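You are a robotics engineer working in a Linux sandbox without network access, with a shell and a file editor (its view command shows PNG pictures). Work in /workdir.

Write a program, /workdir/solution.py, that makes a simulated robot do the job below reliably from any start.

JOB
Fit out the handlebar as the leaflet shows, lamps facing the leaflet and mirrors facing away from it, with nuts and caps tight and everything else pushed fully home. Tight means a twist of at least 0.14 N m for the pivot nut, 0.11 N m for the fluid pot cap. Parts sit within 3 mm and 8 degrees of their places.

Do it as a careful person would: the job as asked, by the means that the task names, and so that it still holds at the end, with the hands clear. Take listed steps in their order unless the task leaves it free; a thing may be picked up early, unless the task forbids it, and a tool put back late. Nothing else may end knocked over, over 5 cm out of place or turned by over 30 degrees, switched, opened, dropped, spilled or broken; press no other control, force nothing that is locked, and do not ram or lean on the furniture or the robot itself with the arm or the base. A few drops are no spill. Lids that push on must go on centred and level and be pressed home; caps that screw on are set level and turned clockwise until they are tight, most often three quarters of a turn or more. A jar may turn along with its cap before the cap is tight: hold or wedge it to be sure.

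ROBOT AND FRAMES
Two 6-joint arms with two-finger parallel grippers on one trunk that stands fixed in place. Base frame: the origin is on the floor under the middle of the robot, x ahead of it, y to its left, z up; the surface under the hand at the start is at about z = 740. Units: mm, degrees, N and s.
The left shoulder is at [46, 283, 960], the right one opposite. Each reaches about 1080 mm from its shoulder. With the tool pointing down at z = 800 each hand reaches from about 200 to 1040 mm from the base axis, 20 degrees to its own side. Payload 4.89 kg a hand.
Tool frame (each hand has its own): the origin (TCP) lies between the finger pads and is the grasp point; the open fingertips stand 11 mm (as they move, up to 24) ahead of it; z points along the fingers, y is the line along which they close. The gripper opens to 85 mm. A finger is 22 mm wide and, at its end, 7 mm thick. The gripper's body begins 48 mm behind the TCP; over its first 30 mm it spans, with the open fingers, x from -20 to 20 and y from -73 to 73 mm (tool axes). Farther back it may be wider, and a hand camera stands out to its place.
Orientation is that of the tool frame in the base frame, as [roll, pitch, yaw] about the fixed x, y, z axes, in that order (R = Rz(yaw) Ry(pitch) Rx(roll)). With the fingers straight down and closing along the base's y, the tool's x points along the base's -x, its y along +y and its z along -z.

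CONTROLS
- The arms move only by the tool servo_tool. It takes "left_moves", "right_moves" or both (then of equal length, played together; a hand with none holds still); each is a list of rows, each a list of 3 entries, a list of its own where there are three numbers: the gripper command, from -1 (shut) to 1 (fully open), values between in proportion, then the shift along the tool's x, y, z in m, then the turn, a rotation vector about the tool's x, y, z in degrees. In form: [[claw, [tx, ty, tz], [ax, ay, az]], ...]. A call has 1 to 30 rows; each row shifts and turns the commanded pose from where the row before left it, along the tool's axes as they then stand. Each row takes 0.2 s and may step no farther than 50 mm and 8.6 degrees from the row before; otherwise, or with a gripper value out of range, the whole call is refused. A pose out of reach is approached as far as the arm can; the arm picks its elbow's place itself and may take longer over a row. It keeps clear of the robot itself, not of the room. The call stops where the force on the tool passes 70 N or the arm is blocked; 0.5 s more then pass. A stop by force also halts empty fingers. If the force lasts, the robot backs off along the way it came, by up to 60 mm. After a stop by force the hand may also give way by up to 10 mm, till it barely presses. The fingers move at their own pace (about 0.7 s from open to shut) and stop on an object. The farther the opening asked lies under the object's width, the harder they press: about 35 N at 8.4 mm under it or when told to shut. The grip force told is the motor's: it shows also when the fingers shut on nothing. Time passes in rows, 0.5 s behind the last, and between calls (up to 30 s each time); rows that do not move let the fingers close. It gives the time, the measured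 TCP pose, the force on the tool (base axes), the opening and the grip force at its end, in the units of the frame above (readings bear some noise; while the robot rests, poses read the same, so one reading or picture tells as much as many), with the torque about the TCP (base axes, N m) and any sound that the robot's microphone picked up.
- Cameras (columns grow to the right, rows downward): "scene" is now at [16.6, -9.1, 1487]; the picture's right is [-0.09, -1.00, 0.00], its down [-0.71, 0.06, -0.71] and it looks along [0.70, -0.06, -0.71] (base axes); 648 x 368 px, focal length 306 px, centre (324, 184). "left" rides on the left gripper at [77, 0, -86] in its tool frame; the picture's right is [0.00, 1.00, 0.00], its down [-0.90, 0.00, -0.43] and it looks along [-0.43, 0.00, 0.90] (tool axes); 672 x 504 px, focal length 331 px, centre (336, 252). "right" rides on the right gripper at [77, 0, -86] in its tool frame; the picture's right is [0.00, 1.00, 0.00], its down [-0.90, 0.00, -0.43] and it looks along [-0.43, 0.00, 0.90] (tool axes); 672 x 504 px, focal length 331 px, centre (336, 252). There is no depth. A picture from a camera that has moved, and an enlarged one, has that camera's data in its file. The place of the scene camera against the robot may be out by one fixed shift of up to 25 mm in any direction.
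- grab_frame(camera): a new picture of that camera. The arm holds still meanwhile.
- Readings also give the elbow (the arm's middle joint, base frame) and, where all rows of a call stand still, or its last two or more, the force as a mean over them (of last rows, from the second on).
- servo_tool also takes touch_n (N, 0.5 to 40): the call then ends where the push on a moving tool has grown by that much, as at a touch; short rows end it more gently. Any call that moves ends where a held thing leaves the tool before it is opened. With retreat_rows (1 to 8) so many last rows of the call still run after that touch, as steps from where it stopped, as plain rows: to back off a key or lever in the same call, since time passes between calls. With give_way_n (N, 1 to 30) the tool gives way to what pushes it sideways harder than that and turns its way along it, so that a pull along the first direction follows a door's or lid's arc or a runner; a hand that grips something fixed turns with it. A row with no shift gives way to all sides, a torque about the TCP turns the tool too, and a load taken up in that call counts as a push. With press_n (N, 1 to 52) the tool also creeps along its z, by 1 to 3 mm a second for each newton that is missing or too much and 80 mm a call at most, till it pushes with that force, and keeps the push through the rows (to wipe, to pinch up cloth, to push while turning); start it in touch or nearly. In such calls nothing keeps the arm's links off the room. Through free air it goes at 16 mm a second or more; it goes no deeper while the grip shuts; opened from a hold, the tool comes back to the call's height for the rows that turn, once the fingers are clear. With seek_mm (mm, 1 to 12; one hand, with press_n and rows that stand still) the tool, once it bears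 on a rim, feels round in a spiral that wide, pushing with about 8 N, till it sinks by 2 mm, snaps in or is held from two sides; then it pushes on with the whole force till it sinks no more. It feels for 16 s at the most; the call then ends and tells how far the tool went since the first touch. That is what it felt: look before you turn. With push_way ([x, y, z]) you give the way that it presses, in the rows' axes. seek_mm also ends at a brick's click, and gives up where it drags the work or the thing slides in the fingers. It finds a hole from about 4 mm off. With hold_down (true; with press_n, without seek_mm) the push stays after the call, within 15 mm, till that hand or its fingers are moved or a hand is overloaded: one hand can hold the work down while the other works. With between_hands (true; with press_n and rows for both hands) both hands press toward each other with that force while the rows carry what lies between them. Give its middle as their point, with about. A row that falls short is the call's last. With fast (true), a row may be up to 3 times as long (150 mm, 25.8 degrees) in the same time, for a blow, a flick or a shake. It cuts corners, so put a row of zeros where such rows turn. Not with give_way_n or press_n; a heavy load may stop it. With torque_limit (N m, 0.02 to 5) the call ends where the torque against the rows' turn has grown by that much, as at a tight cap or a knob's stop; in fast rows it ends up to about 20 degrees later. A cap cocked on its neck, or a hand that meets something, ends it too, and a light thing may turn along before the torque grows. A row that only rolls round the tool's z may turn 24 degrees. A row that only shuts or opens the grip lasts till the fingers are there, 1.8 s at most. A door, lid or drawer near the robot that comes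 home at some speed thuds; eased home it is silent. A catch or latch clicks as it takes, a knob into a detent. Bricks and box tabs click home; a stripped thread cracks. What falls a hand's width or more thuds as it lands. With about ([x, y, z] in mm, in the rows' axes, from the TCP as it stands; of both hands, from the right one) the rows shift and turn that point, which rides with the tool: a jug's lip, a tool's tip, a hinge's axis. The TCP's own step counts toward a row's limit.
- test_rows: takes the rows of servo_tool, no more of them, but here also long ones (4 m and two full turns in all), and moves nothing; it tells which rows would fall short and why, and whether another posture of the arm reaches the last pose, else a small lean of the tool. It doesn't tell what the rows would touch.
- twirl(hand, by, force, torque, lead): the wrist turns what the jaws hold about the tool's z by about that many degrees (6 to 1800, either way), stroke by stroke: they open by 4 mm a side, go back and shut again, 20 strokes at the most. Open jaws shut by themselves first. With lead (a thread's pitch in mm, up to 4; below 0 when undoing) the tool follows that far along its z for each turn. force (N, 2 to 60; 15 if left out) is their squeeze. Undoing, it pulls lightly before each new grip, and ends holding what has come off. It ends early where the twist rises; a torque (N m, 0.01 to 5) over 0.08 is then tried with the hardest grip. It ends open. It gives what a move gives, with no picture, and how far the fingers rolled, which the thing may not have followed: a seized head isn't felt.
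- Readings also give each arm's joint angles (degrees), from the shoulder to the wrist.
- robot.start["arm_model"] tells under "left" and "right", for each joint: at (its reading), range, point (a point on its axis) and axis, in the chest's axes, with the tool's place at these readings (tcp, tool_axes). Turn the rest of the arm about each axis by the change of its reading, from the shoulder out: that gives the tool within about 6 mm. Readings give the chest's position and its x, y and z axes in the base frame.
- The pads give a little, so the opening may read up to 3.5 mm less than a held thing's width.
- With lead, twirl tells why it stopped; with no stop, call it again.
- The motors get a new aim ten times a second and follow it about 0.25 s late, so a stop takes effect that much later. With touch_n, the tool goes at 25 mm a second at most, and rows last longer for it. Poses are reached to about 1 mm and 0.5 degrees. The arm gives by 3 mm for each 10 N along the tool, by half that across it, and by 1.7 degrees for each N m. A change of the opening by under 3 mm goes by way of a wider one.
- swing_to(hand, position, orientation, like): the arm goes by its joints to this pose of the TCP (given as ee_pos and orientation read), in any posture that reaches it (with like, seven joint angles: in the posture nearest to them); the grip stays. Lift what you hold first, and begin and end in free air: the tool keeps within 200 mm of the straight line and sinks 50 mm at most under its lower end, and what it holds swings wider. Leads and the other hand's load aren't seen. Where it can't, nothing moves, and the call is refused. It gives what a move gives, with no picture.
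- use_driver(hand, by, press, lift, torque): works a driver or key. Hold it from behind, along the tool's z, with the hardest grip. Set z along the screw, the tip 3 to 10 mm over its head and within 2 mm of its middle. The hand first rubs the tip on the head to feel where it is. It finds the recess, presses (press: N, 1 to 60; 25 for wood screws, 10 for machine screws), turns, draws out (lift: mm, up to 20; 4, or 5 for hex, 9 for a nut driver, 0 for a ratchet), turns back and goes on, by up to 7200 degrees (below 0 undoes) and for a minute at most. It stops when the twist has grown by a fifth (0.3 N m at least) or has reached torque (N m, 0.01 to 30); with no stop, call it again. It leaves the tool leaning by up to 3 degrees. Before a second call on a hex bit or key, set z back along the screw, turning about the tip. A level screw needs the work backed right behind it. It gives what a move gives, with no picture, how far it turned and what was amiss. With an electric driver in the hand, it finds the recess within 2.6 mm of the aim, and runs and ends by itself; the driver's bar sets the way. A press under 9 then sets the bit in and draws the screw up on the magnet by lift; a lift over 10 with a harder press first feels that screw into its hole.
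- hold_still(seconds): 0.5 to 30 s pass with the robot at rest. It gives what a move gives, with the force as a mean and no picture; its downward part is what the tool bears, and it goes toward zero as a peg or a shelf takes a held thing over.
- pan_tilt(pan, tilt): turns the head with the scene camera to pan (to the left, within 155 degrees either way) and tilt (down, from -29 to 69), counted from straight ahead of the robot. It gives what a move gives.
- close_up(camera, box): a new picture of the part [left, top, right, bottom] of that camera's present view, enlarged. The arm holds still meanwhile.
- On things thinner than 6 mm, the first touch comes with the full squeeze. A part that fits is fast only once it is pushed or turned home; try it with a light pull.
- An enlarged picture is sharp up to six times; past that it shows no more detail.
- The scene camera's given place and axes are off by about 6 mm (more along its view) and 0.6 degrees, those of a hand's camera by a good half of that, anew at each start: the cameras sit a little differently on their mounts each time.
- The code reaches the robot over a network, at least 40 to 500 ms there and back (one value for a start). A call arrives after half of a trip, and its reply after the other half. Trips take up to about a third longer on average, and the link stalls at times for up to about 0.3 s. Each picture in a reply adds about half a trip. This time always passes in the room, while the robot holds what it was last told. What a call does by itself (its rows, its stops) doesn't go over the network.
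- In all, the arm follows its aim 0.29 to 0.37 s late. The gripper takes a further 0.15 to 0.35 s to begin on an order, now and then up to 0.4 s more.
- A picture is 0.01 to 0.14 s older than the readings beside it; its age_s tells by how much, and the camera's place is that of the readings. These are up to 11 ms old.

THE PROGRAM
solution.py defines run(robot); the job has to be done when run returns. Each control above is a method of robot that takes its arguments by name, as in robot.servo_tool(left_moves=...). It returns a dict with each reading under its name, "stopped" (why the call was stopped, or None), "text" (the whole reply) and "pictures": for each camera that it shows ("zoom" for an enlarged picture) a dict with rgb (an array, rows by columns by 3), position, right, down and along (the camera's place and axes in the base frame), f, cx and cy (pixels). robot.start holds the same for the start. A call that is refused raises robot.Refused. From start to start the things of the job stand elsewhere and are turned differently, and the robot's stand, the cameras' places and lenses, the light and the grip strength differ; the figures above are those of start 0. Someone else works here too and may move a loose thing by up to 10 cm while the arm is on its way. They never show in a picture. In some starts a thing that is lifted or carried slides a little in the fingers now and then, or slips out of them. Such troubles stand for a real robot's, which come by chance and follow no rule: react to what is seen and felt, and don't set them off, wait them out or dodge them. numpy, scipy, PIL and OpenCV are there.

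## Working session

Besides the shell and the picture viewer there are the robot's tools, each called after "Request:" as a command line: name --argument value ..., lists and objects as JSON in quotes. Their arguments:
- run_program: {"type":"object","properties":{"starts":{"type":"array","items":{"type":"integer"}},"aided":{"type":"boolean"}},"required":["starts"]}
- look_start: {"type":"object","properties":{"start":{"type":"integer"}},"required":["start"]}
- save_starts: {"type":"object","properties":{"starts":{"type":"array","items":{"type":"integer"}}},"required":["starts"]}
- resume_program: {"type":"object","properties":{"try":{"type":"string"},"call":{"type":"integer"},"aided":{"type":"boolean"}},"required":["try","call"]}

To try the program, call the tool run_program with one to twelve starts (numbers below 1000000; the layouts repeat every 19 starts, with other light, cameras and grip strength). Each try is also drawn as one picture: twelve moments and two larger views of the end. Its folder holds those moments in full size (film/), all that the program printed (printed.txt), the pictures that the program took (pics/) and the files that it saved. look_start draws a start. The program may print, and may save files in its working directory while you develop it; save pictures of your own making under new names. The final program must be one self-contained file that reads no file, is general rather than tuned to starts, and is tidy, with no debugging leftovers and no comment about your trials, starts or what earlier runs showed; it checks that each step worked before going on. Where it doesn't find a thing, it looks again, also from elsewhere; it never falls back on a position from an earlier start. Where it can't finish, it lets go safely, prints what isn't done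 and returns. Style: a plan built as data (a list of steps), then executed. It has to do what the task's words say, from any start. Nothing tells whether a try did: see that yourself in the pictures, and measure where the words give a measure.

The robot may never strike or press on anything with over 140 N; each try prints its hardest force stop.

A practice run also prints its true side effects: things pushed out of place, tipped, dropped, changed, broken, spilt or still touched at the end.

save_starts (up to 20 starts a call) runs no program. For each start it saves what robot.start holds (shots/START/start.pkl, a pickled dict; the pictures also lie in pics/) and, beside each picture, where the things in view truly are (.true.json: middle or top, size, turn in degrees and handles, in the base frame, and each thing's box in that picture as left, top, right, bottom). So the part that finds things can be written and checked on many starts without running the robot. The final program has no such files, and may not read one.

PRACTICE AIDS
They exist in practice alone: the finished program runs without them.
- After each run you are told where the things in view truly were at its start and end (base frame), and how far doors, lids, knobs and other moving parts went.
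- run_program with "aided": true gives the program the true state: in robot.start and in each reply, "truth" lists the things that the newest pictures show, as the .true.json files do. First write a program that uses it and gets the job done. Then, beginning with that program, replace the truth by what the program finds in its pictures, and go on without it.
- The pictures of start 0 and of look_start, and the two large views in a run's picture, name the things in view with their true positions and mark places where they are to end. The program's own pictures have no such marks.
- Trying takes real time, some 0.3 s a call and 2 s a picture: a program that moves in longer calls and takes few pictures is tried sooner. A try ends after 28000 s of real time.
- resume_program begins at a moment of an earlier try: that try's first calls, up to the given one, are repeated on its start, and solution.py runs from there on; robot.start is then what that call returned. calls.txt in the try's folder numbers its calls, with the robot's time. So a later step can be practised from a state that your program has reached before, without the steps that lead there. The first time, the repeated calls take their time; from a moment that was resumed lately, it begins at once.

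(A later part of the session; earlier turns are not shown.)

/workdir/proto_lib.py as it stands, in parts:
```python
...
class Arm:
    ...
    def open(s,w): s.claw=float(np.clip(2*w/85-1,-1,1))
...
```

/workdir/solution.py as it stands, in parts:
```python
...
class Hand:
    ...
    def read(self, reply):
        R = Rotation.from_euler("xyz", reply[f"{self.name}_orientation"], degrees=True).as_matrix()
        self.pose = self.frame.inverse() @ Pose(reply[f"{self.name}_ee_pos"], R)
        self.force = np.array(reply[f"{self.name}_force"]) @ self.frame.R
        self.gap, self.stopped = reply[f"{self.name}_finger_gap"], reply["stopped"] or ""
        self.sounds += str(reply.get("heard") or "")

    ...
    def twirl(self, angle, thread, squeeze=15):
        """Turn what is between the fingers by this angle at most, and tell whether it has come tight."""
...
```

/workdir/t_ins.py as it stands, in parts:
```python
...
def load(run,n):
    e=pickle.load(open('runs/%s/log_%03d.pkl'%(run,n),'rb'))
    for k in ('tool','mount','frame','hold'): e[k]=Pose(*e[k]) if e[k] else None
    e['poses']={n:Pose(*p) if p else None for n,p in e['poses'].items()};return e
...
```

View /workdir/runs/033_start211/film.png

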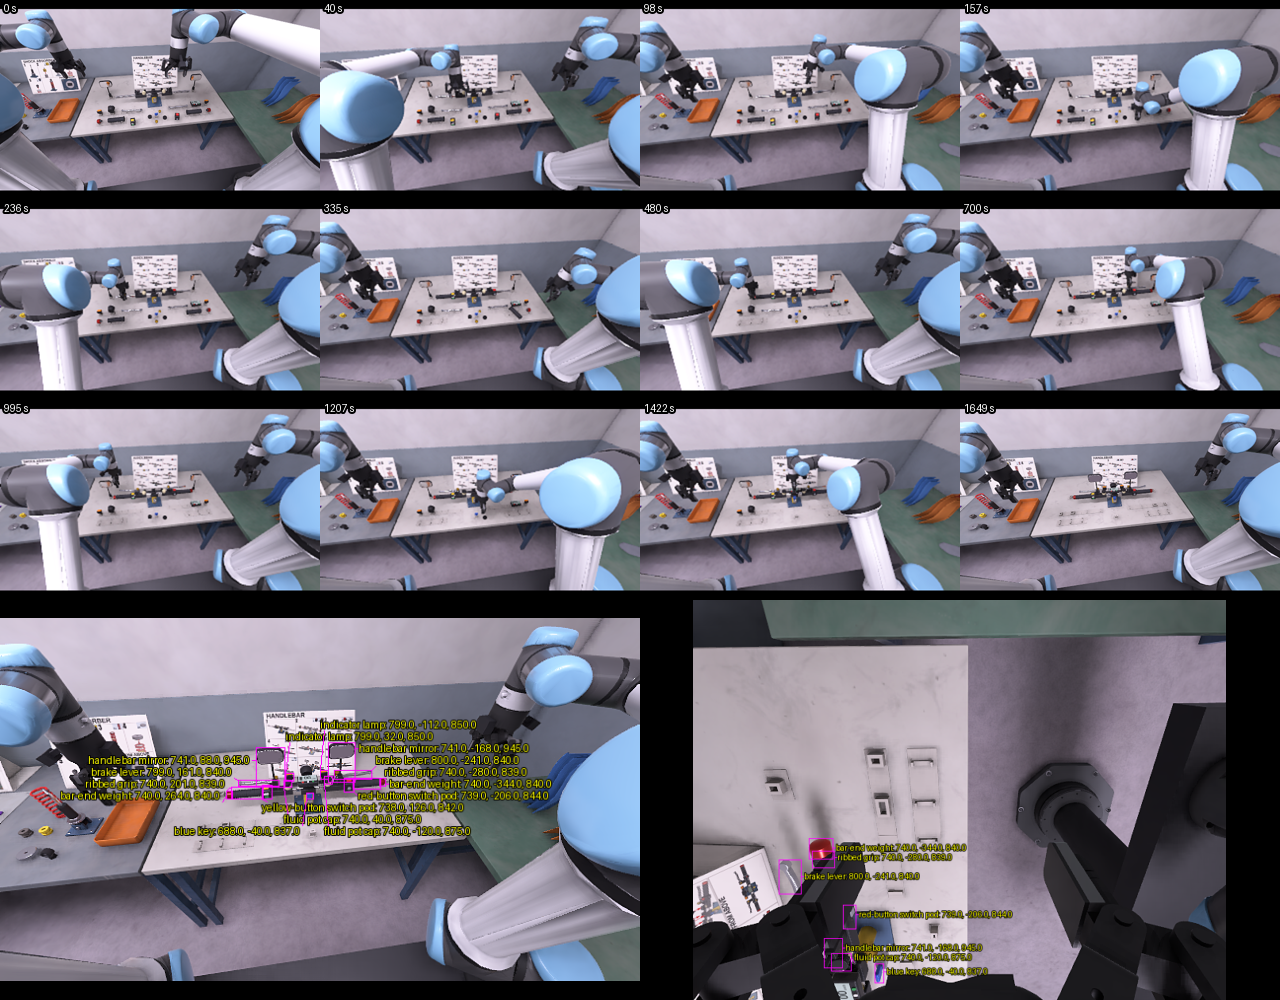

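View /workdir/runs/033_start219/film.png

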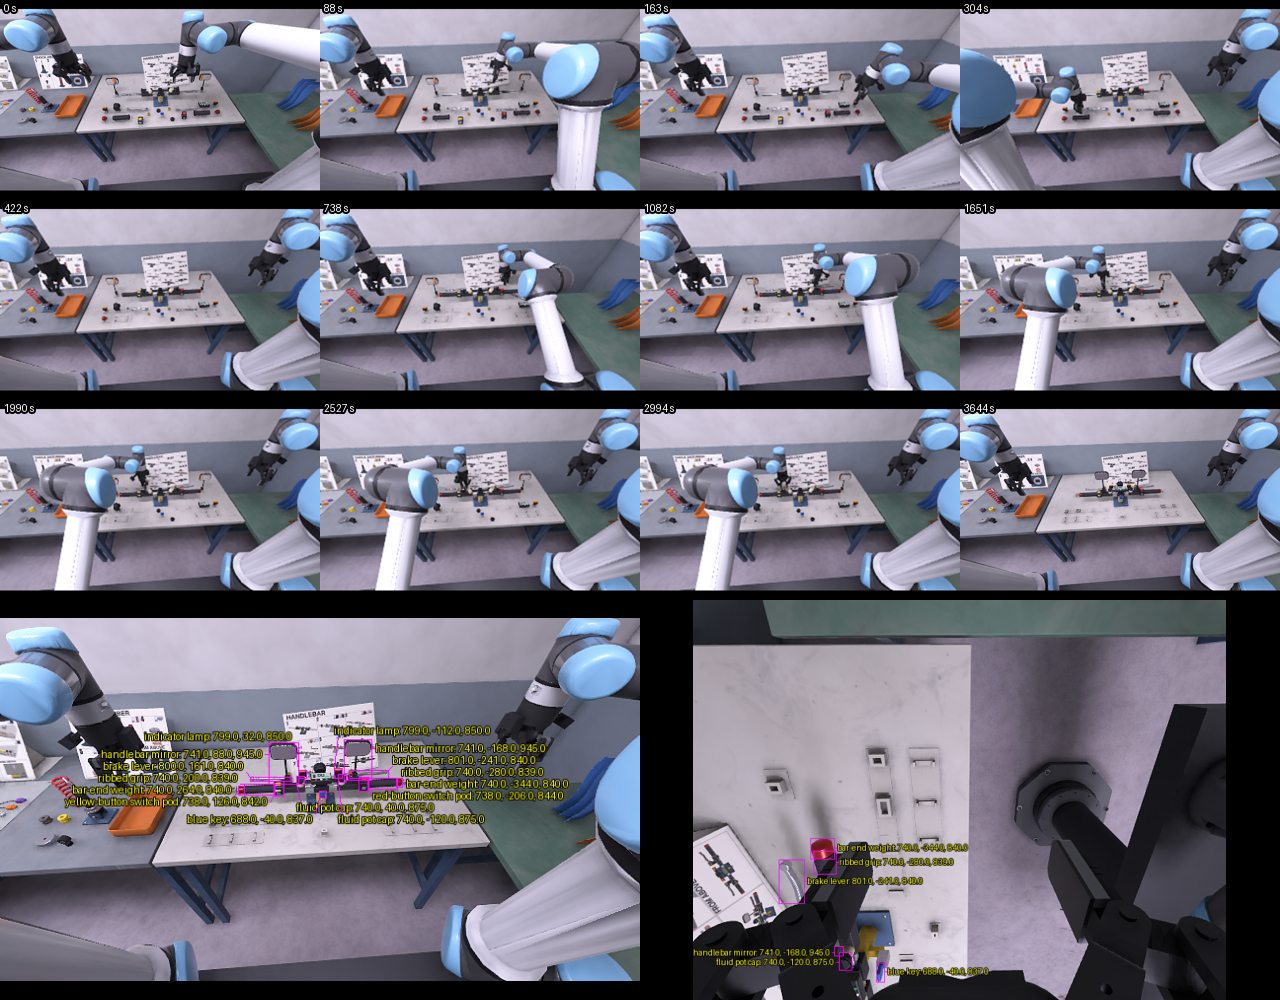

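```bash
cd /workdir && cat runs/033_start211/printed.txt; ls runs/033_start211/pics | tr '\n' ' ' | cut -c1-3000; echo; head -5 runs/033_start219/calls.txt | cut -c1-400; grep -n "twirl" runs/033_start219/calls.txt | cut -c1-260
```

```text
right grip: it is not between the fingers
The handlebar is fitted out.
000_left.json 000_left.png 000_right.json 000_right.png 000_scene.json 000_scene.png 004_left.json 004_left.png 007_left.json 007_left.png 009_left.json 009_left.png 012_left.json 012_left.png 015_left.json 015_left.png 019_left.json 019_left.png 021_left.json 021_left.png 024_left.json 024_left.png 028_right.json 028_right.png 031_right.json 031_right.png 034_right.json 034_right.png 037_right.json 037_right.png 040_right.json 040_right.png 043_right.json 043_right.png 046_right.json 046_right.png 049_right.json 049_right.png 054_right.json 054_right.png 058_right.json 058_right.png 068_right.json 068_right.png 072_left.json 072_left.png 076_left.json 076_left.png 080_left.json 080_left.png 090_left.json 090_left.png 092_left.json 092_left.png 097_left.json 097_left.png 100_left.json 100_left.png 107_left.json 107_left.png 111_right.json 111_right.png 115_right.json 115_right.png 121_right.json 121_right.png 124_right.json 124_right.png 125_zoom.json 125_zoom.png 127_right.json 127_right.png 128_zoom.json 128_zoom.png 130_right.json 130_right.png 131_zoom.json 131_zoom.png 134_right.json 134_right.png 138_right.json 138_right.png 141_right.json 141_right.png 150_right.json 150_right.png 153_right.json 153_right.png 157_right.json 157_right.png 161_right.json 161_right.png 168_right.json 168_right.png 172_left.json 172_left.png 176_left.json 176_left.png 179_left.json 179_left.png 186_left.json 186_left.png 188_left.json 188_left.png 192_left.json 192_left.png 196_left.json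 196_left.png 204_left.json 204_left.png 208_right.json 208_right.png 212_right.json 212_right.png 215_right.json 215_right.png 223_right.json 223_right.png 225_right.json 225_right.png 229_right.json 229_right.png 232_right.json 232_right.png 256_right.json 256_right.png 258_right.json 258_right.png 261_left.json 261_left.png 265_left.json 265_left.png 268_left.json 268_left.png 292_left.json 292_left.png 295_left.json 295_left.png 297_left.json 297_left.png 301_left.json 301_left.png 304_left.json 304_left.png 312_left.json 312_left.png 316_right.json 316_right.png 320_right.json 320_right.png 323_right.json 323_right.png 331_right.json 331_right.png 334_left.json 334_left.png 339_left.json 339_left.png 342_left.json 342_left.png 351_left.json 351_left.png 354_right.json 354_right.png 358_right.json 358_right.png 361_right.json 361_right.png 370_right.json 370_right.png 372_right.json 372_right.png 376_right.json 376_right.png 379_right.json 379_right.png 387_right.json 387_right.png 390_left.json 390_left.png 394_left.json 394_left.png 398_left.json 398_left.png 405_left.json 405_left.png 407_left.json 407_left.png 411_left.json 411_left.png 414_left.json 414_left.png 421_left.json 421_left.png 423_left.json 423_left.png 427_left.json 427_left.png 431_left.json 431_left.png 439_left.json 439_left.png 442_right.json 442_right.png 446_right.json 446_right.png 449_right.json 449_right.png 455_right.json 455_right.png 

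1 4.4 s servo_tool
2 8.3 s servo_tool
3 8.5 s grab_frame
4 16.3 s servo_tool
5 16.5 s grab_frame
247:247 847.7 s twirl
248:248 899.2 s twirl
249:249 949.9 s twirl
261:261 993.5 s twirl
262:262 1025.8 s twirl
263:263 1049.2 s twirl
271:271 1081.7 s twirl
272:272 1156.5 s twirl
273:273 1226.3 s twirl
274:274 1294.8 s twirl
318:318 1418.3 s twirl
319:319 1469.2 s twirl
320:320 1519.2 s twirl
332:332 1557.8 s twirl
349:349 1650.6 s twirl
350:350 1702.2 s twirl
351:351 1743.2 s twirl
363:363 1790.8 s twirl
372:372 1862.8 s twirl
373:373 1922.4 s twirl
374:374 1990.0 s twirl
375:375 2027.2 s twirl
376:376 2064.8 s twirl
377:377 2138.8 s twirl
378:378 2208.0 s twirl
379:379 2247.3 s twirl
418:418 2377.2 s twirl
419:419 2428.9 s twirl
420:420 2474.3 s twirl
432:432 2526.8 s twirl
433:433 2550.1 s twirl
434:434 2581.4 s twirl
442:442 2664.5 s twirl
443:443 2683.7 s twirl
455:455 2747.1 s twirl
456:456 2770.4 s twirl
457:457 2802.3 s twirl
465:465 2880.7 s twirl
466:466 2946.1 s twirl
467:467 2994.5 s twirl
479:479 3057.4 s twirl
480:480 3081.4 s twirl
481:481 3103.8 s twirl
497:497 3193.4 s twirl
498:498 3212.4 s twirl
499:499 3238.2 s twirl
514:514 3331.1 s twirl
515:515 3349.8 s twirl
516:516 3376.3 s twirl
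```

```bash
cd /workdir && python3 - <<'E'
from PIL import Image
r='runs/033_start211/pics/'
names=['153_right','168_right','223_right','107_left']
ims=[Image.open(r+n+'.png').convert('RGB') for n in names]
W,H=ims[0].size
o=Image.new('RGB',(2*W,2*H))
for i,im in enumerate(ims):o.paste(im,((i%2)*W,(i//2)*H))
o.save('/tmp/g211.png')
E
for s in 210 211 212 213 214 215 216 217 218 219; do echo $s $(grep -c twirl runs/033_start$s/calls.txt); done; ls runs/033_start219/pics | grep png | sed -n 70,200p | tr '\n' ' '; cat dev.py | head -80
```

```text
210 14
211 14
212 17
213 14
214 14
215 14
216 14
217 14
218 14
219 49
244_right.png 245_zoom.png 247_right.png 248_zoom.png 250_right.png 251_zoom.png 254_right.png 258_right.png 261_right.png 270_right.png 272_right.png 277_right.png 280_right.png 307_right.png 311_right.png 322_right.png 326_right.png 328_right.png 333_right.png 337_right.png 339_right.png 344_right.png 348_right.png 350_right.png 355_right.png 360_right.png 382_right.png 384_right.png 387_left.png 391_left.png 394_left.png 415_left.png 417_left.png 421_left.png 436_left.png 440_left.png 442_left.png 451_left.png 456_left.png 460_left.png 462_left.png 467_left.png 471_left.png 493_left.png 497_left.png 518_left.png 522_left.png 542_left.png 544_left.png 546_left.png 550_left.png 553_left.png 561_left.png 564_right.png 568_right.png 571_right.png 579_right.png 582_left.png 586_left.png 589_left.png 595_left.png 598_right.png 602_right.png 605_right.png 612_right.png 614_right.png 618_right.png 621_right.png 628_right.png 631_left.png 635_left.png 638_left.png 646_left.png 648_left.png 652_left.png 655_left.png 664_left.png 666_left.png 670_left.png 673_left.png 681_left.png 684_right.png 688_right.png 691_right.png 698_right.png 

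# ================================================================ development hooks
import pickle, sys, time
DEV = dict(n=0, t=0, part=None, fit=None, t0=time.time())
TRUE = {'pod': 'switch pod', 'grip': 'ribbed grip', 'weight': 'weight', 'lever': 'lever', 'nut': 'nut', 'cap': 'cap', 'key': 'key',
        'display': 'display', 'indicator': 'indicator', 'headlamp': 'headl', 'mirror': 'mirror'}
def _f(P): return '%s %s' % (P.p.round(1).tolist(), np.degrees(Rotation.from_matrix(P.R).as_rotvec()).round(1).tolist()) if P else None
def say(*a): print('%4d' % DEV['t'], *a)
_read = Hand.read
def read(self, reply):
    DEV['t'] = reply['time']; _read(self, reply)
    if reply.get('heard'): say('   heard', reply['heard'])
    if 'fingers rolled' in reply: say('      rolled', reply['fingers rolled'])
    if self.stopped and ('changed by as much' not in self.stopped or not (DEV['fit'] and DEV['fit'].hold)) and 'sank and bears' not in self.stopped: say('   STOP', self.stopped, _f(self.pose), self.gap)
Hand.read = read
def look(self, zoom=False):
    g = self.robot.close_up(camera=self.name, box=ZOOM_BOX) if zoom else self.robot.grab_frame(camera=self.name); pic = g['pictures']['zoom' if zoom else self.name]
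    fr = sys._getframe(1); fr = fr.f_back if fr.f_code.co_name == 'look' else fr
    tag = 'zoom' if zoom else fr.f_code.co_name; F = DEV['fit']; DEV['n'] += 1
    pp = lambda P: (P.p, P.R) if P else None
    truth = []
    if F:
        est = F.held if F.hold else F.part.pose
        mid = self.frame.place(est.place((F.part.points.max(0) + F.part.points.min(0)) / 2)) if est else np.zeros(3)
        truth = [t for t in g.get('truth', []) if TRUE[F.part.name.split()[-1]] in t['name']]
        for t in sorted(truth, key=lambda t: np.linalg.norm(t['centre'] - mid))[:1 if est and tag not in ('check_home', 'out_of_line') else 0]:
            say('   #%d %s true' % (DEV['n'], tag), t['centre'], t['yaw'], t['tilt'], 'minus est', (t['centre'] - mid).round(1).tolist() if est else '')
    pickle.dump(dict(hand=self.name, tag=tag, part=F.part.name if F else None, t=DEV['t'], tool=pp(self.pose), mount=pp(self.mount), frame=pp(self.frame), gap=self.gap,
                     hold=pp(F.hold) if F else None, spot=DEV.get('spot'), before=DEV.get('before'), truth=g.get('truth'), poses={n: pp(p.pose) for n, p in DEV['bench'].parts.items()},
                     jpg=cv2.imencode('.jpg', pic['rgb'][:, :, ::-1], [cv2.IMWRITE_JPEG_QUALITY, 97, cv2.IMWRITE_JPEG_SAMPLING_FACTOR, cv2.IMWRITE_JPEG_SAMPLING_FACTOR_444])[1],
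                     pic={k: pic[k] for k in ('f', 'cx', 'cy')}), open('log_%03d.pkl' % DEV['n'], 'wb'))
    return View(pic, self.pose, self.mount, self.gap)
Hand.look = look
def wrap(cls, name, before=None, after=None):
    f = getattr(cls, name)
    def g(*a, **k):
        if before: before(*a, **k)
        r = f(*a, **k)
        if after: after(r, *a, **k)
        return r
    setattr(cls, name, g)
def _state(tag):
    def f(r, h, *a, **k):
        F = DEV['fit']
        if F and F.hold and F.part.home.apart(h.pose @ F.hold)[0] < F.part.run + 15:
            say('  ', tag if 'seek_mm' not in k else 'seek', ((h.pose @ F.hold).p - F.part.home.p).round(1).tolist(), 'F', h.force.round().astype(int).tolist(), 'gap', h.gap, 'S' if h.stopped else '')
    return f
wrap(Hand, 'feel', after=_state('feel')); wrap(Hand, 'press', after=_state('press'))
wrap(Hand, 'unload', after=_state('unload'))
wrap(Hand, 'twirl', after=lambda r, h, *a: say('   twirl', a[0], r, a[2:], _f(h.pose), h.gap))
wrap(Hand, 'move', before=lambda h, *a, **k: DEV.update(goal=(a[-1][0] if isinstance(a[-1], tuple) else a[-1])),
     after=lambda r, h, *a, **k: h.pose.apart(DEV['goal'])[0] > 3 and say('   missed by', (h.pose.p - DEV['goal'].p).round(1).tolist(), h.force.round().tolist()))
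wrap(Fitting, 'measure_hold', before=lambda F: DEV.update(h0=F.hold), after=lambda r, F: F.hold is not DEV['h0'] and say('   SLID', _f(F.hold @ DEV['h0'].inverse())))
_seen_near = Part.seen_near
def seen_near(self, view, pose):
    r = _seen_near(self, view, pose); say('   home? match %.2f short %.1f' % (match([view], self.solids, r), self.short(r))); return r
Part.seen_near = seen_near
wrap(Bench, '__init__', after=lambda r, b, *a: DEV.update(bench=b))
wrap(Bench, 'survey', after=lambda r, b, s: say('survey', _f(b.hands[s].frame), 'mount', _f(HAND_CAMERA.inverse() @ b.hands[s].mount), 'lost', [p.name for p in b.parts.values() if p.lost], 'real %d' % (time.time() - DEV['t0'])))
wrap(Bench, 'search', before=lambda b, p: say('   SEARCH', p.name))
wrap(Bench, 'inspect', before=lambda b, h, p, s, bf: DEV.update(spot=s, before=(bf.p, bf.R), c0=time.process_time()),
     after=lambda r, b, h, p, s, bf: say('   inspected #%d' % DEV['n'], s.round().tolist(), '-> %.2f' % r[0], _f(r[1]), 'down', (-r[1].R[2]).round(2).tolist() if r[1] else '', 'cpu %d' % (time.process_time() - DEV['c0'])))
wrap(Bench, 'sight', after=lambda r, b, p, *a: say('   sighted', r[0].name, _f(p.pose), 'grasp cost', r[1].cost, 'lean', r[1].lean, 'w', r[1].width, 'tilt %d twist %d' % (tilt((p.pose @ r[1].tool).R), twist((p.pose @ r[1].tool).R))))
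wrap(Fitting, 'hand_over', before=lambda F: say('   HAND OVER'), after=lambda r, F: say('   handed, gap', F.hand.gap))
wrap(Fitting, 'note_looks', after=lambda r, F: say('   looks %.2f' % F.likeness, _f(F.looks)))
wrap(Fitting, 'run', before=lambda F: (DEV.update(fit=F), say(F.part.name.upper(), 'real %d' % (time.time() - DEV['t0']))))
wrap(Fitting, 'set_down', before=lambda F, p=None: say('   SET DOWN', _f(p)), after=lambda r, F, p=None: say('   laid', _f(F.part.pose), 'down', (-F.part.pose.R[2]).round(2).tolist()))
wrap(Fitting, 'pick_up', after=lambda r, F: say('   picked gap', F.hand.gap))
wrap(Fitting, 'out_of_line', after=lambda r, F, l: say('   lever out of line by %.1f' % r))
```

View /tmp/g211.png

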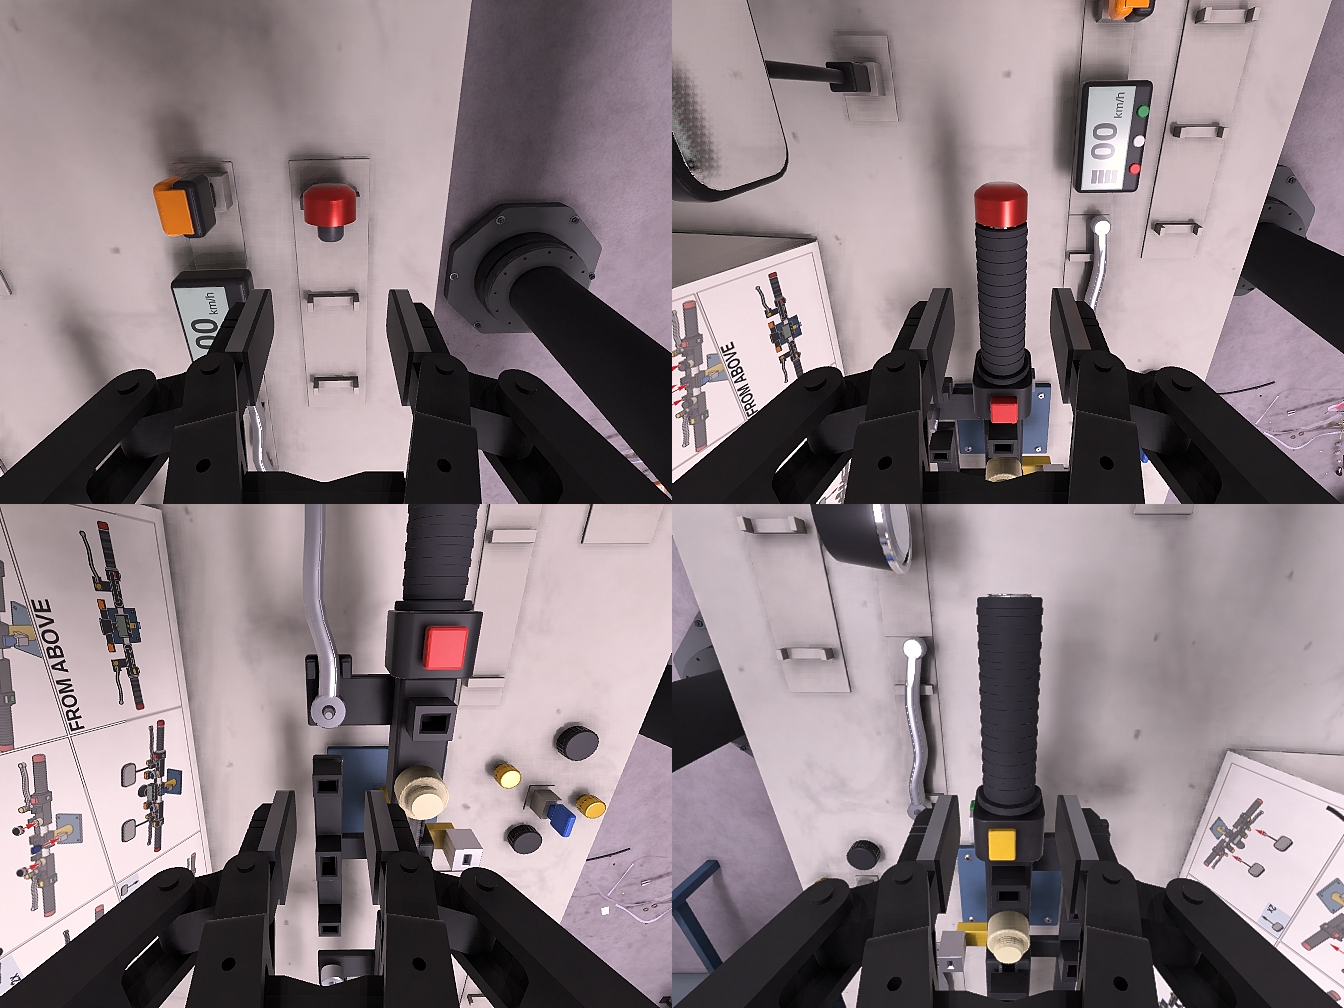

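```bash
cd /workdir && for s in 210 211 212 213 214 215 216 217 218 219; do echo $s $(stat -c %y runs/033_start$s/film.png | cut -c12-19) $(stat -c %y runs/033_start$s/pics/000_left.png | cut -c12-19) $(stat -c %y runs/033_start$s/printed.txt | cut -c12-19); done; python3 - <<'E'
from PIL import Image, ImageDraw
import json
r='runs/033_start219/pics/'
names='270_right 280_right 307_right 311_right 322_right 326_right 328_right 333_right 337_right 344_right 355_right 360_right 382_right 384_right 394_left 415_left 417_left 421_left 436_left 440_left 442_left 451_left 456_left 462_left 467_left 471_left 493_left 497_left 518_left 522_left 542_left 544_left'.split()
o=Image.new('RGB',(8*200,4*260))
for i,n in enumerate(names):
    im=Image.open(r+n+'.png').convert('RGB').crop((236,130,436,390))
    j=json.load(open(r+n+'.json'))
    d=ImageDraw.Draw(im); d.text((2,2),n,fill=(255,0,0)); d.text((2,14),str([round(x) for x in j['position']]) if 'position' in j else '',fill=(255,0,0))
    o.paste(im,((i%8)*200,(i//8)*260))
o.save('/tmp/n219.png')
print(j.keys())
E
```

```text
210 00:00:00 00:00:00 08:30:12
211 00:00:00 00:00:00 08:26:26
212 00:00:00 00:00:00 08:29:01
213 00:00:00 00:00:00 08:22:26
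214 00:00:00 00:00:00 08:21:21
215 00:00:00 00:00:00 08:22:21
216 00:00:00 00:00:00 08:25:26
217 00:00:00 00:00:00 08:20:48
218 00:00:00 00:00:00 08:21:16
219 00:00:00 00:00:00 09:12:29
dict_keys(['position', 'right', 'down', 'along', 'f', 'cx', 'cy', 'age_s'])
```

View /tmp/n219.png

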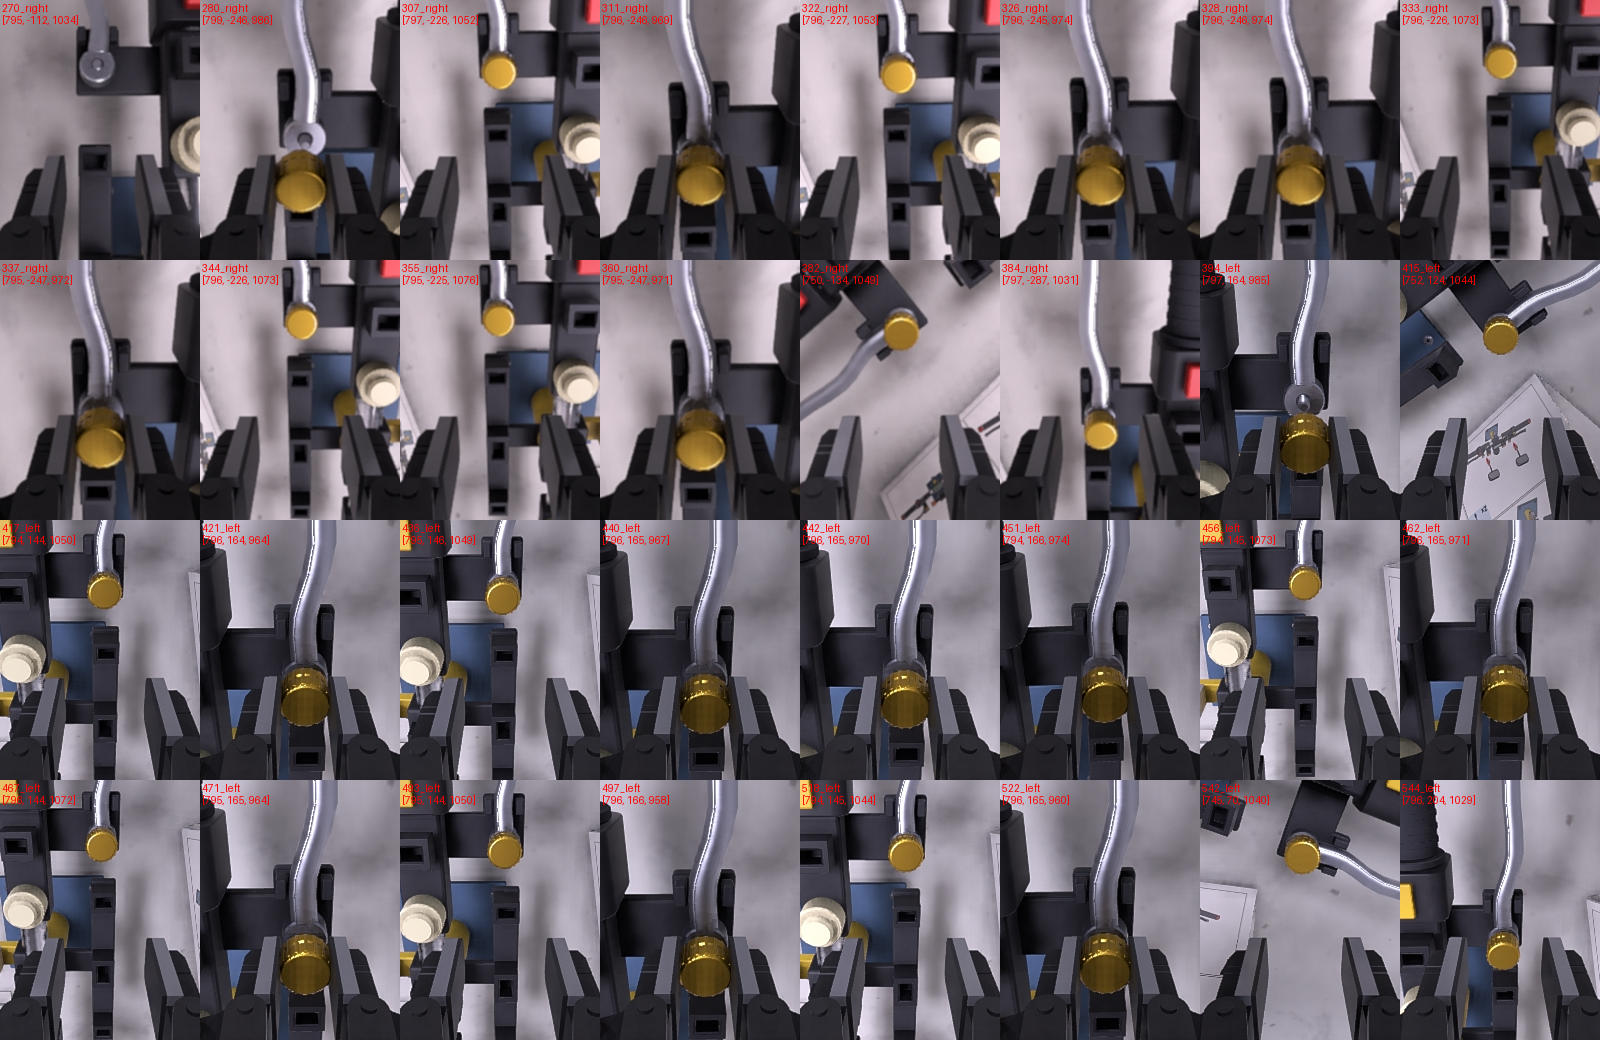

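```bash
cd /workdir; cat runs/0[12]*/printed.txt runs/03*/printed.txt | grep -h "STOP" | grep -i "twist\|torque\|N m\|stroke\|slip" | sed -E 's/^ *[0-9]+ +STOP //; s/\[.*//' | sort | uniq -c | sort -rn | head -20; echo; grep -n -A75 "LEFT NUT" runs/030_start203/printed.txt | cut -c1-230 | head -110
```

```text
    103 the twist at the wrist rose to the torque asked for 
      2 it turns too hard, or the strokes slip, at about 0.20 N m 
      1 it turns too hard, or the strokes slip, at about 0.21 N m 
```

```bash
cd /workdir && python3 - <<'E'
import glob
for s in list(range(210,220)):
    L=[l.split() for l in open(f'runs/033_start{s}/calls.txt')]
    out=[];prev=0;last=-5
    for l in L:
        try: n,t=int(l[0]),float(l[1])
        except: continue
        if l[3]=='twirl':
            out.append(('| %d: '%n if n-last>1 else '')+'%.0f'%(t-prev)); last=n
        prev=t
    print(s,' '.join(out))
E
```

```text
210 | 256: 43 52 51 | 270: 17 | 288: 52 52 42 | 302: 25 | 318: 54 19 26 | 335: 45 20 27
211 | 198: 44 52 50 | 212: 17 | 230: 52 53 43 | 244: 26 | 260: 55 20 27 | 277: 47 19 27
212 | 195: 43 51 50 | 209: 17 | 226: 52 53 41 | 240: 25 | 249: 14 19 | 262: 25 | 278: 54 19 26 | 295: 45 19 27
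213 | 177: 42 50 50 | 191: 16 | 208: 50 50 40 | 222: 24 | 238: 53 19 25 | 255: 45 19 27
214 | 175: 43 52 50 | 189: 26 | 206: 51 52 41 | 220: 34 | 236: 53 19 26 | 253: 45 19 27
215 | 172: 43 52 52 | 186: 17 | 203: 52 53 42 | 217: 25 | 233: 54 20 27 | 250: 45 20 26
216 | 198: 44 52 51 | 212: 17 | 229: 52 52 42 | 243: 26 | 262: 55 20 27 | 280: 45 19 27
217 | 184: 41 50 49 | 198: 16 | 215: 49 49 39 | 229: 34 | 246: 53 18 26 | 263: 42 18 27
218 | 180: 42 50 50 | 194: 16 | 211: 50 50 40 | 225: 24 | 242: 54 19 26 | 260: 44 19 26
219 | 247: 43 52 51 | 261: 22 32 23 | 271: 15 75 70 68 | 318: 43 51 50 | 332: 18 | 349: 51 52 41 | 363: 27 | 372: 58 60 68 37 38 74 69 39 | 418: 52 52 45 | 432: 31 23 31 | 442: 70 19 | 455: 41 23 32 | 465: 66 65 48 | 479: 42 24 22 | 497: 54 19 26 | 514: 46 19 26
```

```bash
cd /workdir && cp solution.py old/solution_033.py && cat > probe.py <<'E'

_whole = run
def run(robot):
    if robot.start["time"] < 100:
        return _whole(robot)
    def show(tag, r):
        print(tag, 't', r['time'], 'stopped:', r['stopped'], '| rolled', r.get('fingers rolled'), 'pos', r['right_ee_pos'], 'ori', r['right_orientation'],
              'M', r['right_moment'], 'F', r['right_force'], 'gap', r['right_finger_gap'], 'ff', r['right_finger_force'], r.get('heard'))
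    show('start', robot.start)
    for force in (15, 25, 40):
        r = robot.twirl(hand='right', by=300, force=force, torque=0.224, lead=1.0)
        show('twirl %d' % force, r)
    print(r['text'])
    r = robot.twirl(hand='right', by=60, force=60, torque=0.224, lead=1.0); show('twirl 60', r)
    r = robot.twirl(hand='right', by=60, force=40, torque=0.16, lead=1.0); show('twirl 40 .16', r)
    still = lambda c: [c, [0, 0, 0], [0, 0, 0]]
    def servo(tag, rows, **k):
        r = robot.servo_tool(right_moves=rows, **k); show(tag, r); return r
    op = 2 * 32 / 85 - 1
    servo('open', [still(op)])
    servo('back', [[op, [0, 0, 0], [0, 0, -20]]] * 3 + [still(op)] * 4)
    servo('shut', [still(-1)])
    servo('still', [still(-1)] * 5)
    servo('turn', [[-1, [0, 0, 0], [0, 0, 4]]] * 6 + [still(-1)] * 5)
    servo('turn', [[-1, [0, 0, 0], [0, 0, 4]]] * 6 + [still(-1)] * 5)
    for lim in (0.2, 0.17, 0.15):
        servo('open', [still(op)])
        servo('back', [[op, [0, 0, 0], [0, 0, -12]]] * 2 + [still(op)] * 4)
        servo('shut', [still(-1)])
        servo('limit %.2f' % lim, [[-1, [0, 0, 0], [0, 0, 4]]] * 8, torque_limit=lim)
        servo('still', [still(-1)] * 5)
    servo('open', [still(op)])
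    servo('still', [still(op)] * 5)
E
cat src/*.py probe.py > solution.py; python3 -c "import ast;ast.parse(open('solution.py').read())"; sed -n 245,250p runs/033_start219/calls.txt
```

```text
245 793.6 s servo_tool
246 804.5 s servo_tool
247 847.7 s twirl
248 899.2 s twirl
249 949.9 s twirl
250 951.6 s servo_tool
```

Request:
resume_program --try "033_start219" --call 260

```text
start 219: the program ran to its end; ended at 1134 s after 28 calls; force stops 0; side effects: none; picture: runs/034_start219/film.png
truly, at the start (base frame, mm): ribbed grip middle [579.0, 258.0, 764.0], turned 180.0 degrees; brake lever middle [660.0, 148.0, 755.0], turned 90.0 degrees; ribbed grip middle [579.0, -338.0, 764.0], turned 0.0 degrees; brake lever middle [630.0, -237.0, 748.0], turned -90.0 degrees; bar-end weight middle [580.0, 376.0, 764.0], turned -180.0 degrees; yellow-button switch pod middle [542.0, 116.0, 764.0], turned 178.0 degrees; bar-end weight middle [580.0, -456.0, 764.0], turned 0.0 degrees; red-button switch pod middle [564.0, -201.0, 766.0], turned -7.0 degrees; handlebar mirror middle [846.0, 340.0, 836.0], turned -90.0 degrees; pivot nut middle [604.0, 59.0, 750.0], turned -109.0 degrees; fluid pot cap middle [638.0, -17.0, 747.0], turned -83.0 degrees; indicator lamp middle [659.0, 388.0, 770.0], turned -90.0 degrees; handlebar mirror middle [846.0, -420.0, 836.0], turned -90.0 degrees; pivot nut middle [645.0, -102.0, 750.0], turned -86.0 degrees; fluid pot cap middle [549.0, -114.0, 747.0], turned -76.0 degrees; indicator lamp middle [659.0, -468.0, 770.0], turned -90.0 degrees
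truly, at the end (base frame, mm): ribbed grip middle [740.0, 200.0, 839.0], turned -180.0 degrees; brake lever middle [799.0, 161.0, 836.0], turned 92.0 degrees; ribbed grip middle [740.0, -280.0, 839.0], turned 0.0 degrees; brake lever middle [800.0, -241.0, 840.0], turned -91.0 degrees; bar-end weight middle [740.0, 264.0, 840.0], turned -180.0 degrees; yellow-button switch pod middle [738.0, 126.0, 842.0], turned 180.0 degrees; bar-end weight middle [740.0, -344.0, 840.0], turned 0.0 degrees; red-button switch pod middle [738.0, -206.0, 844.0], turned 0.0 degrees; handlebar mirror middle [846.0, 340.0, 836.0], turned -90.0 degrees; pivot nut middle [604.0, 59.0, 750.0], turned -109.0 degrees; fluid pot cap middle [638.0, -17.0, 747.0], turned -83.0 degrees; indicator lamp middle [659.0, 388.0, 770.0], turned -90.0 degrees; handlebar mirror middle [846.0, -420.0, 836.0], turned -90.0 degrees; pivot nut middle [796.0, -168.0, 856.0], turned -108.0 degrees; fluid pot cap middle [549.0, -114.0, 747.0], turned -76.0 degrees; indicator lamp middle [659.0, -468.0, 770.0], turned -90.0 degrees
.01, -0.04, 0.02] F [2.0, 0.5, 0.5] gap 20.6 ff 19.5 None
limit 0.20 t 1110.3 stopped: None | rolled None pos [796.2, -169.1, 876.7] ori [-179.5, 0.1, 89.4] M [0.02, -0.04, 0.02] F [-0.6, -0.5, 1.6] gap 20.6 ff 19.9 None
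still t 1112.1 stopped: None | rolled None pos [796.1, -169.1, 876.7] ori [-179.6, 0.1, 89.4] M [0.01, -0.1, 0.01] F [-1.0, -1.0, -0.5] gap 20.6 ff 20.1 None
open t 1114.0 stopped: None | rolled None pos [796.1, -169.1, 876.6] ori [-179.6, 0.1, 89.4] M [0.01, 0.02, 0.02] F [0.2, -0.2, -0.4] gap 32.5 ff 0.1 None
back t 1116.1 stopped: None | rolled None pos [796.2, -169.2, 876.7] ori [-179.2, -0.2, 113.6] M [0.02, 0.01, 0.02] F [0.4, -0.7, -0.4] gap 32.5 ff 0.1 None
shut t 1117.6 stopped: None | rolled None pos [796.6, -169.0, 876.7] ori [-179.3, -0.2, 113.7] M [0.01, -0.07, 0.06] F [2.4, 1.3, 0.9] gap 20.0 ff 20.2 None
limit 0.17 t 1118.7 stopped: stopped in row 3 (right hand): the torque grew by the amount asked; the commanded pose is now the measured one | rolled None pos [796.4, -168.6, 876.7] ori [-179.4, -0.2, 111.4] M [0.01, -0.04, -0.07] F [0.8, 0.1, 0.2] gap 20.5 ff 20.0 None
still t 1120.5 stopped: None | rolled None pos [796.4, -168.6, 876.7] ori [-179.5, -0.2, 111.8] M [0.0, -0.07, -0.02] F [1.5, 0.2, -0.6] gap 20.5 ff 19.6 None
open t 1122.0 stopped: None | rolled None pos [796.4, -168.6, 876.7] ori [-179.5, -0.2, 111.8] M [-0.03, -0.02, -0.02] F [0.2, -0.2, 0.2] gap 32.5 ff 0.0 None
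back t 1124.1 stopped: None | rolled None pos [796.4, -168.6, 876.8] ori [-179.5, -0.2, 135.7] M [-0.01, -0.01, 0.04] F [0.3, -0.1, -0.1] gap 32.5 ff 0.1 None
shut t 1125.7 stopped: None | rolled None pos [796.6, -168.3, 876.8] ori [-179.5, -0.2, 135.7] M [0.05, 0.01, -0.03] F [0.3, 0.9, -0.1] gap 20.4 ff 19.7 None
limit 0.15 t 1128.1 stopped: stopped in row 7 (right hand): the torque grew by the amount asked; the commanded pose is now the measured one | rolled None pos [796.5, -169.1, 876.8] ori [-179.7, -0.3, 114.8] M [-0.01, -0.02, -0.16] F [0.0, -0.5, 0.2] gap 20.4 ff 20.3 None
still t 1130.0 stopped: None | rolled None pos [796.5, -169.1, 876.8] ori [-179.7, -0.2, 115.3] M [0.02, 0.07, 0.0] F [1.6, -0.5, -1.2] gap 20.4 ff 20.0 None
open t 1132.2 stopped: None | rolled None pos [796.5, -169.0, 876.8] ori [-179.7, -0.2, 115.3] M [-0.02, -0.06, -0.03] F [-0.4, -0.4, -0.2] gap 32.6 ff 0.1 None
still t 1134.0 stopped: None | rolled None pos [796.5, -169.0, 876.8] ori [-179.7, -0.2, 115.3] M [0.01, 0.0, 0.02] F [0.1, -0.4, 0.4] gap 32.6 ff 0.0 None
```

```bash
cd /workdir && cp old/solution_033.py solution.py; cat runs/034_start219/printed.txt | cut -c1-420; grep -h "picked gap\|ff " runs/031*/printed.txt | head -5
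```

```text
start t 971.4 stopped: None | rolled None pos [796.9, -167.7, 877.0] ori [-179.9, -0.1, -90.2] M [0.01, 0.02, 0.0] F [0.7, -0.7, -0.4] gap 34.3 ff 0.1 None
twirl 15 t 993.5 stopped: None | rolled 300.0 pos [795.5, -167.8, 876.4] ori [-180.0, 0.0, 150.0] M [-0.02, 0.0, 0.02] F [-0.1, 0.5, -0.1] gap 31.8 ff 0.0 None
twirl 25 t 1025.8 stopped: None | rolled 300.0 pos [796.1, -167.9, 876.6] ori [-179.9, -0.6, -149.2] M [0.02, -0.01, 0.0] F [-0.7, 0.3, -0.1] gap 31.8 ff 0.1 None
twirl 40 t 1049.2 stopped: None | rolled 300.0 pos [796.3, -168.0, 876.4] ori [-179.1, 0.4, 91.0] M [0.02, 0.01, 0.0] F [0.3, -1.1, -0.2] gap 31.8 ff 0.1 None
time: 1049.2
left_ee_pos: [519.5, 440.1, 1102.7]
left_orientation: [-179.9, -0.1, 89.9]
left_force: [0.0, 0.7, 0.2]
left_mean force: [0.02, 0.0, -0.15]
left_moment: [0.0, 0.01, -0.03]
left_finger_gap: 84.8
left_finger_force: 0.0
left_joint angles: [-19.4, -6.7, 0.0, 102.2, 95.4, 90.1, -109.5]
left_elbow: [14.8, 399.8, 1380.0]
right_ee_pos: [796.3, -168.0, 876.4]
right_orientation: [-179.1, 0.4, 91.0]
right_force: [0.3, -1.1, -0.2]
right_mean force: [-0.17, -0.06, 0.06]
right_moment: [0.02, 0.01, 0.0]
right_finger_gap: 31.8
right_finger_force: 0.1
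right_joint angles: [9.1, 45.6, 0.0, 64.9, 109.6, 90.3, 98.1]
right_elbow: [361.5, -365.5, 1257.1]
chest position: [-0.1, -0.1, 960.0]
chest axes: [[1.0, 0.0, 0.0], [0.0, 1.0, 0.0], [0.0, 0.0, 1.0]]
head pan, tilt: [-4.1, 44.4]
fingers rolled: 300.0
strokes: 3
twirl 60 t 1075.0 stopped: None | rolled 60.0 pos [796.2, -168.3, 876.5] ori [-179.2, -0.1, 90.6] M [0.0, -0.01, 0.0] F [0.4, -0.1, -0.1] gap 31.8 ff 0.0 None
twirl 40 .16 t 1089.2 stopped: the twist at the wrist rose to the torque asked for | rolled 1.0 pos [796.3, -168.6, 876.5] ori [-179.5, 0.0, 85.7] M [0.01, 0.02, 0.01] F [-0.5, -0.1, 0.3] gap 31.8 ff 0.0 None
open t 1090.2 stopped: None | rolled None pos [796.3, -168.6, 876.5] ori [-179.5, 0.0, 85.7] M [0.0, -0.01, 0.01] F [0.7, 0.1, 0.0] gap 31.8 ff 0.0 None
back t 1092.5 stopped: None | rolled None pos [796.2, -169.1, 877.1] ori [-179.7, -0.4, 145.5] M [0.01, -0.03, -0.02] F [-0.3, -0.2, 0.3] gap 31.8 ff 0.1 None
shut t 1094.2 stopped: None | rolled None pos [796.5, -168.3, 877.2] ori [-179.9, -0.4, 145.5] M [0.02, 0.0, -0.04] F [1.8, 2.0, -0.1] gap 20.5 ff 19.7 None
still t 1096.0 stopped: None | rolled None pos [796.5, -168.3, 877.2] ori [-179.9, -0.4, 145.5] M [0.05, -0.02, 0.02] F [2.2, 1.6, -0.4] gap 20.5 ff 19.4 None
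turn t 1099.1 stopped: None | rolled None pos [796.6, -168.8, 877.1] ori [-179.5, -0.4, 121.8] M [0.03, -0.04, 0.04] F [-1.0, -0.3, 0.6] gap 20.5 ff 19.7 None
turn t 1102.1 stopped: None | rolled None pos [796.2, -168.8, 876.9] ori [-179.6, -0.1, 97.8] M [-0.01, -0.09, 0.03] F [-0.2, -1.7, 0.0] gap 20.5 ff 19.5 None
open t 1103.6 stopped: None | rolled None pos [796.2, -168.8, 876.8] ori [-179.6, -0.1, 97.3] M [-0.01, -0.02, 0.01] F [-0.1, 0.0, 0.2] gap 31.6 ff 0.0 None
back t 1105.6 stopped: None | rolled None pos [796.2, -168.8, 876.8] ori [-179.6, -0.1, 121.5] M [0.0, -0.02, 0.0] F [0.0, 0.3, 1.0] gap 31.6 ff 0.0 None
shut t 1107.1 stopped: None | rolled None pos [796.4, -168.6, 876.9] ori [-179.7, -0.1, 121.5] M [0.01, -0.04, 0.02] F [2.0, 0.5, 0.5] gap 20.6 ff 19.5 None
limit 0.20 t 1110.3 stopped: None | rolled None pos [796.2, -169.1, 876.7] ori [-179.5, 0.1, 89.4] M [0.02, -0.04, 0.02] F [-0.6, -0.5, 1.6] gap 20.6 ff 19.9 None
still t 1112.1 stopped: None | rolled None pos [796.1, -169.1, 876.7] ori [-179.6, 0.1, 89.4] M [0.01, -0.1, 0.01] F [-1.0, -1.0, -0.5] gap 20.6 ff 20.1 None
open t 1114.0 stopped: None | rolled None pos [796.1, -169.1, 876.6] ori [-179.6, 0.1, 89.4] M [0.01, 0.02, 0.02] F [0.2, -0.2, -0.4] gap 32.5 ff 0.1 None
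back t 1116.1 stopped: None | rolled None pos [796.2, -169.2, 876.7] ori [-179.2, -0.2, 113.6] M [0.02, 0.01, 0.02] F [0.4, -0.7, -0.4] gap 32.5 ff 0.1 None
shut t 1117.6 stopped: None | rolled None pos [796.6, -169.0, 876.7] ori [-179.3, -0.2, 113.7] M [0.01, -0.07, 0.06] F [2.4, 1.3, 0.9] gap 20.0 ff 20.2 None
limit 0.17 t 1118.7 stopped: stopped in row 3 (right hand): the torque grew by the amount asked; the commanded pose is now the measured one | rolled None pos [796.4, -168.6, 876.7] ori [-179.4, -0.2, 111.4] M [0.01, -0.04, -0.07] F [0.8, 0.1, 0.2] gap 20.5 ff 20.0 None
still t 1120.5 stopped: None | rolled None pos [796.4, -168.6, 876.7] ori [-179.5, -0.2, 111.8] M [0.0, -0.07, -0.02] F [1.5, 0.2, -0.6] gap 20.5 ff 19.6 None
open t 1122.0 stopped: None | rolled None pos [796.4, -168.6, 876.7] ori [-179.5, -0.2, 111.8] M [-0.03, -0.02, -0.02] F [0.2, -0.2, 0.2] gap 32.5 ff 0.0 None
back t 1124.1 stopped: None | rolled None pos [796.4, -168.6, 876.8] ori [-179.5, -0.2, 135.7] M [-0.01, -0.01, 0.04] F [0.3, -0.1, -0.1] gap 32.5 ff 0.1 None
shut t 1125.7 stopped: None | rolled None pos [796.6, -168.3, 876.8] ori [-179.5, -0.2, 135.7] M [0.05, 0.01, -0.03] F [0.3, 0.9, -0.1] gap 20.4 ff 19.7 None
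limit 0.15 t 1128.1 stopped: stopped in row 7 (right hand): the torque grew by the amount asked; the commanded pose is now the measured one | rolled None pos [796.5, -169.1, 876.8] ori [-179.7, -0.3, 114.8] M [-0.01, -0.02, -0.16] F [0.0, -0.5, 0.2] gap 20.4 ff 20.3 None
still t 1130.0 stopped: None | rolled None pos [796.5, -169.1, 876.8] ori [-179.7, -0.2, 115.3] M [0.02, 0.07, 0.0] F [1.6, -0.5, -1.2] gap 20.4 ff 20.0 None
open t 1132.2 stopped: None | rolled None pos [796.5, -169.0, 876.8] ori [-179.7, -0.2, 115.3] M [-0.02, -0.06, -0.03] F [-0.4, -0.4, -0.2] gap 32.6 ff 0.1 None
still t 1134.0 stopped: None | rolled None pos [796.5, -169.0, 876.8] ori [-179.7, -0.2, 115.3] M [0.01, 0.0, 0.02] F [0.1, -0.4, 0.4] gap 32.6 ff 0.0 None
 840    picked gap 20.0
 918    picked gap 20.5
 998    picked gap 20.5
```

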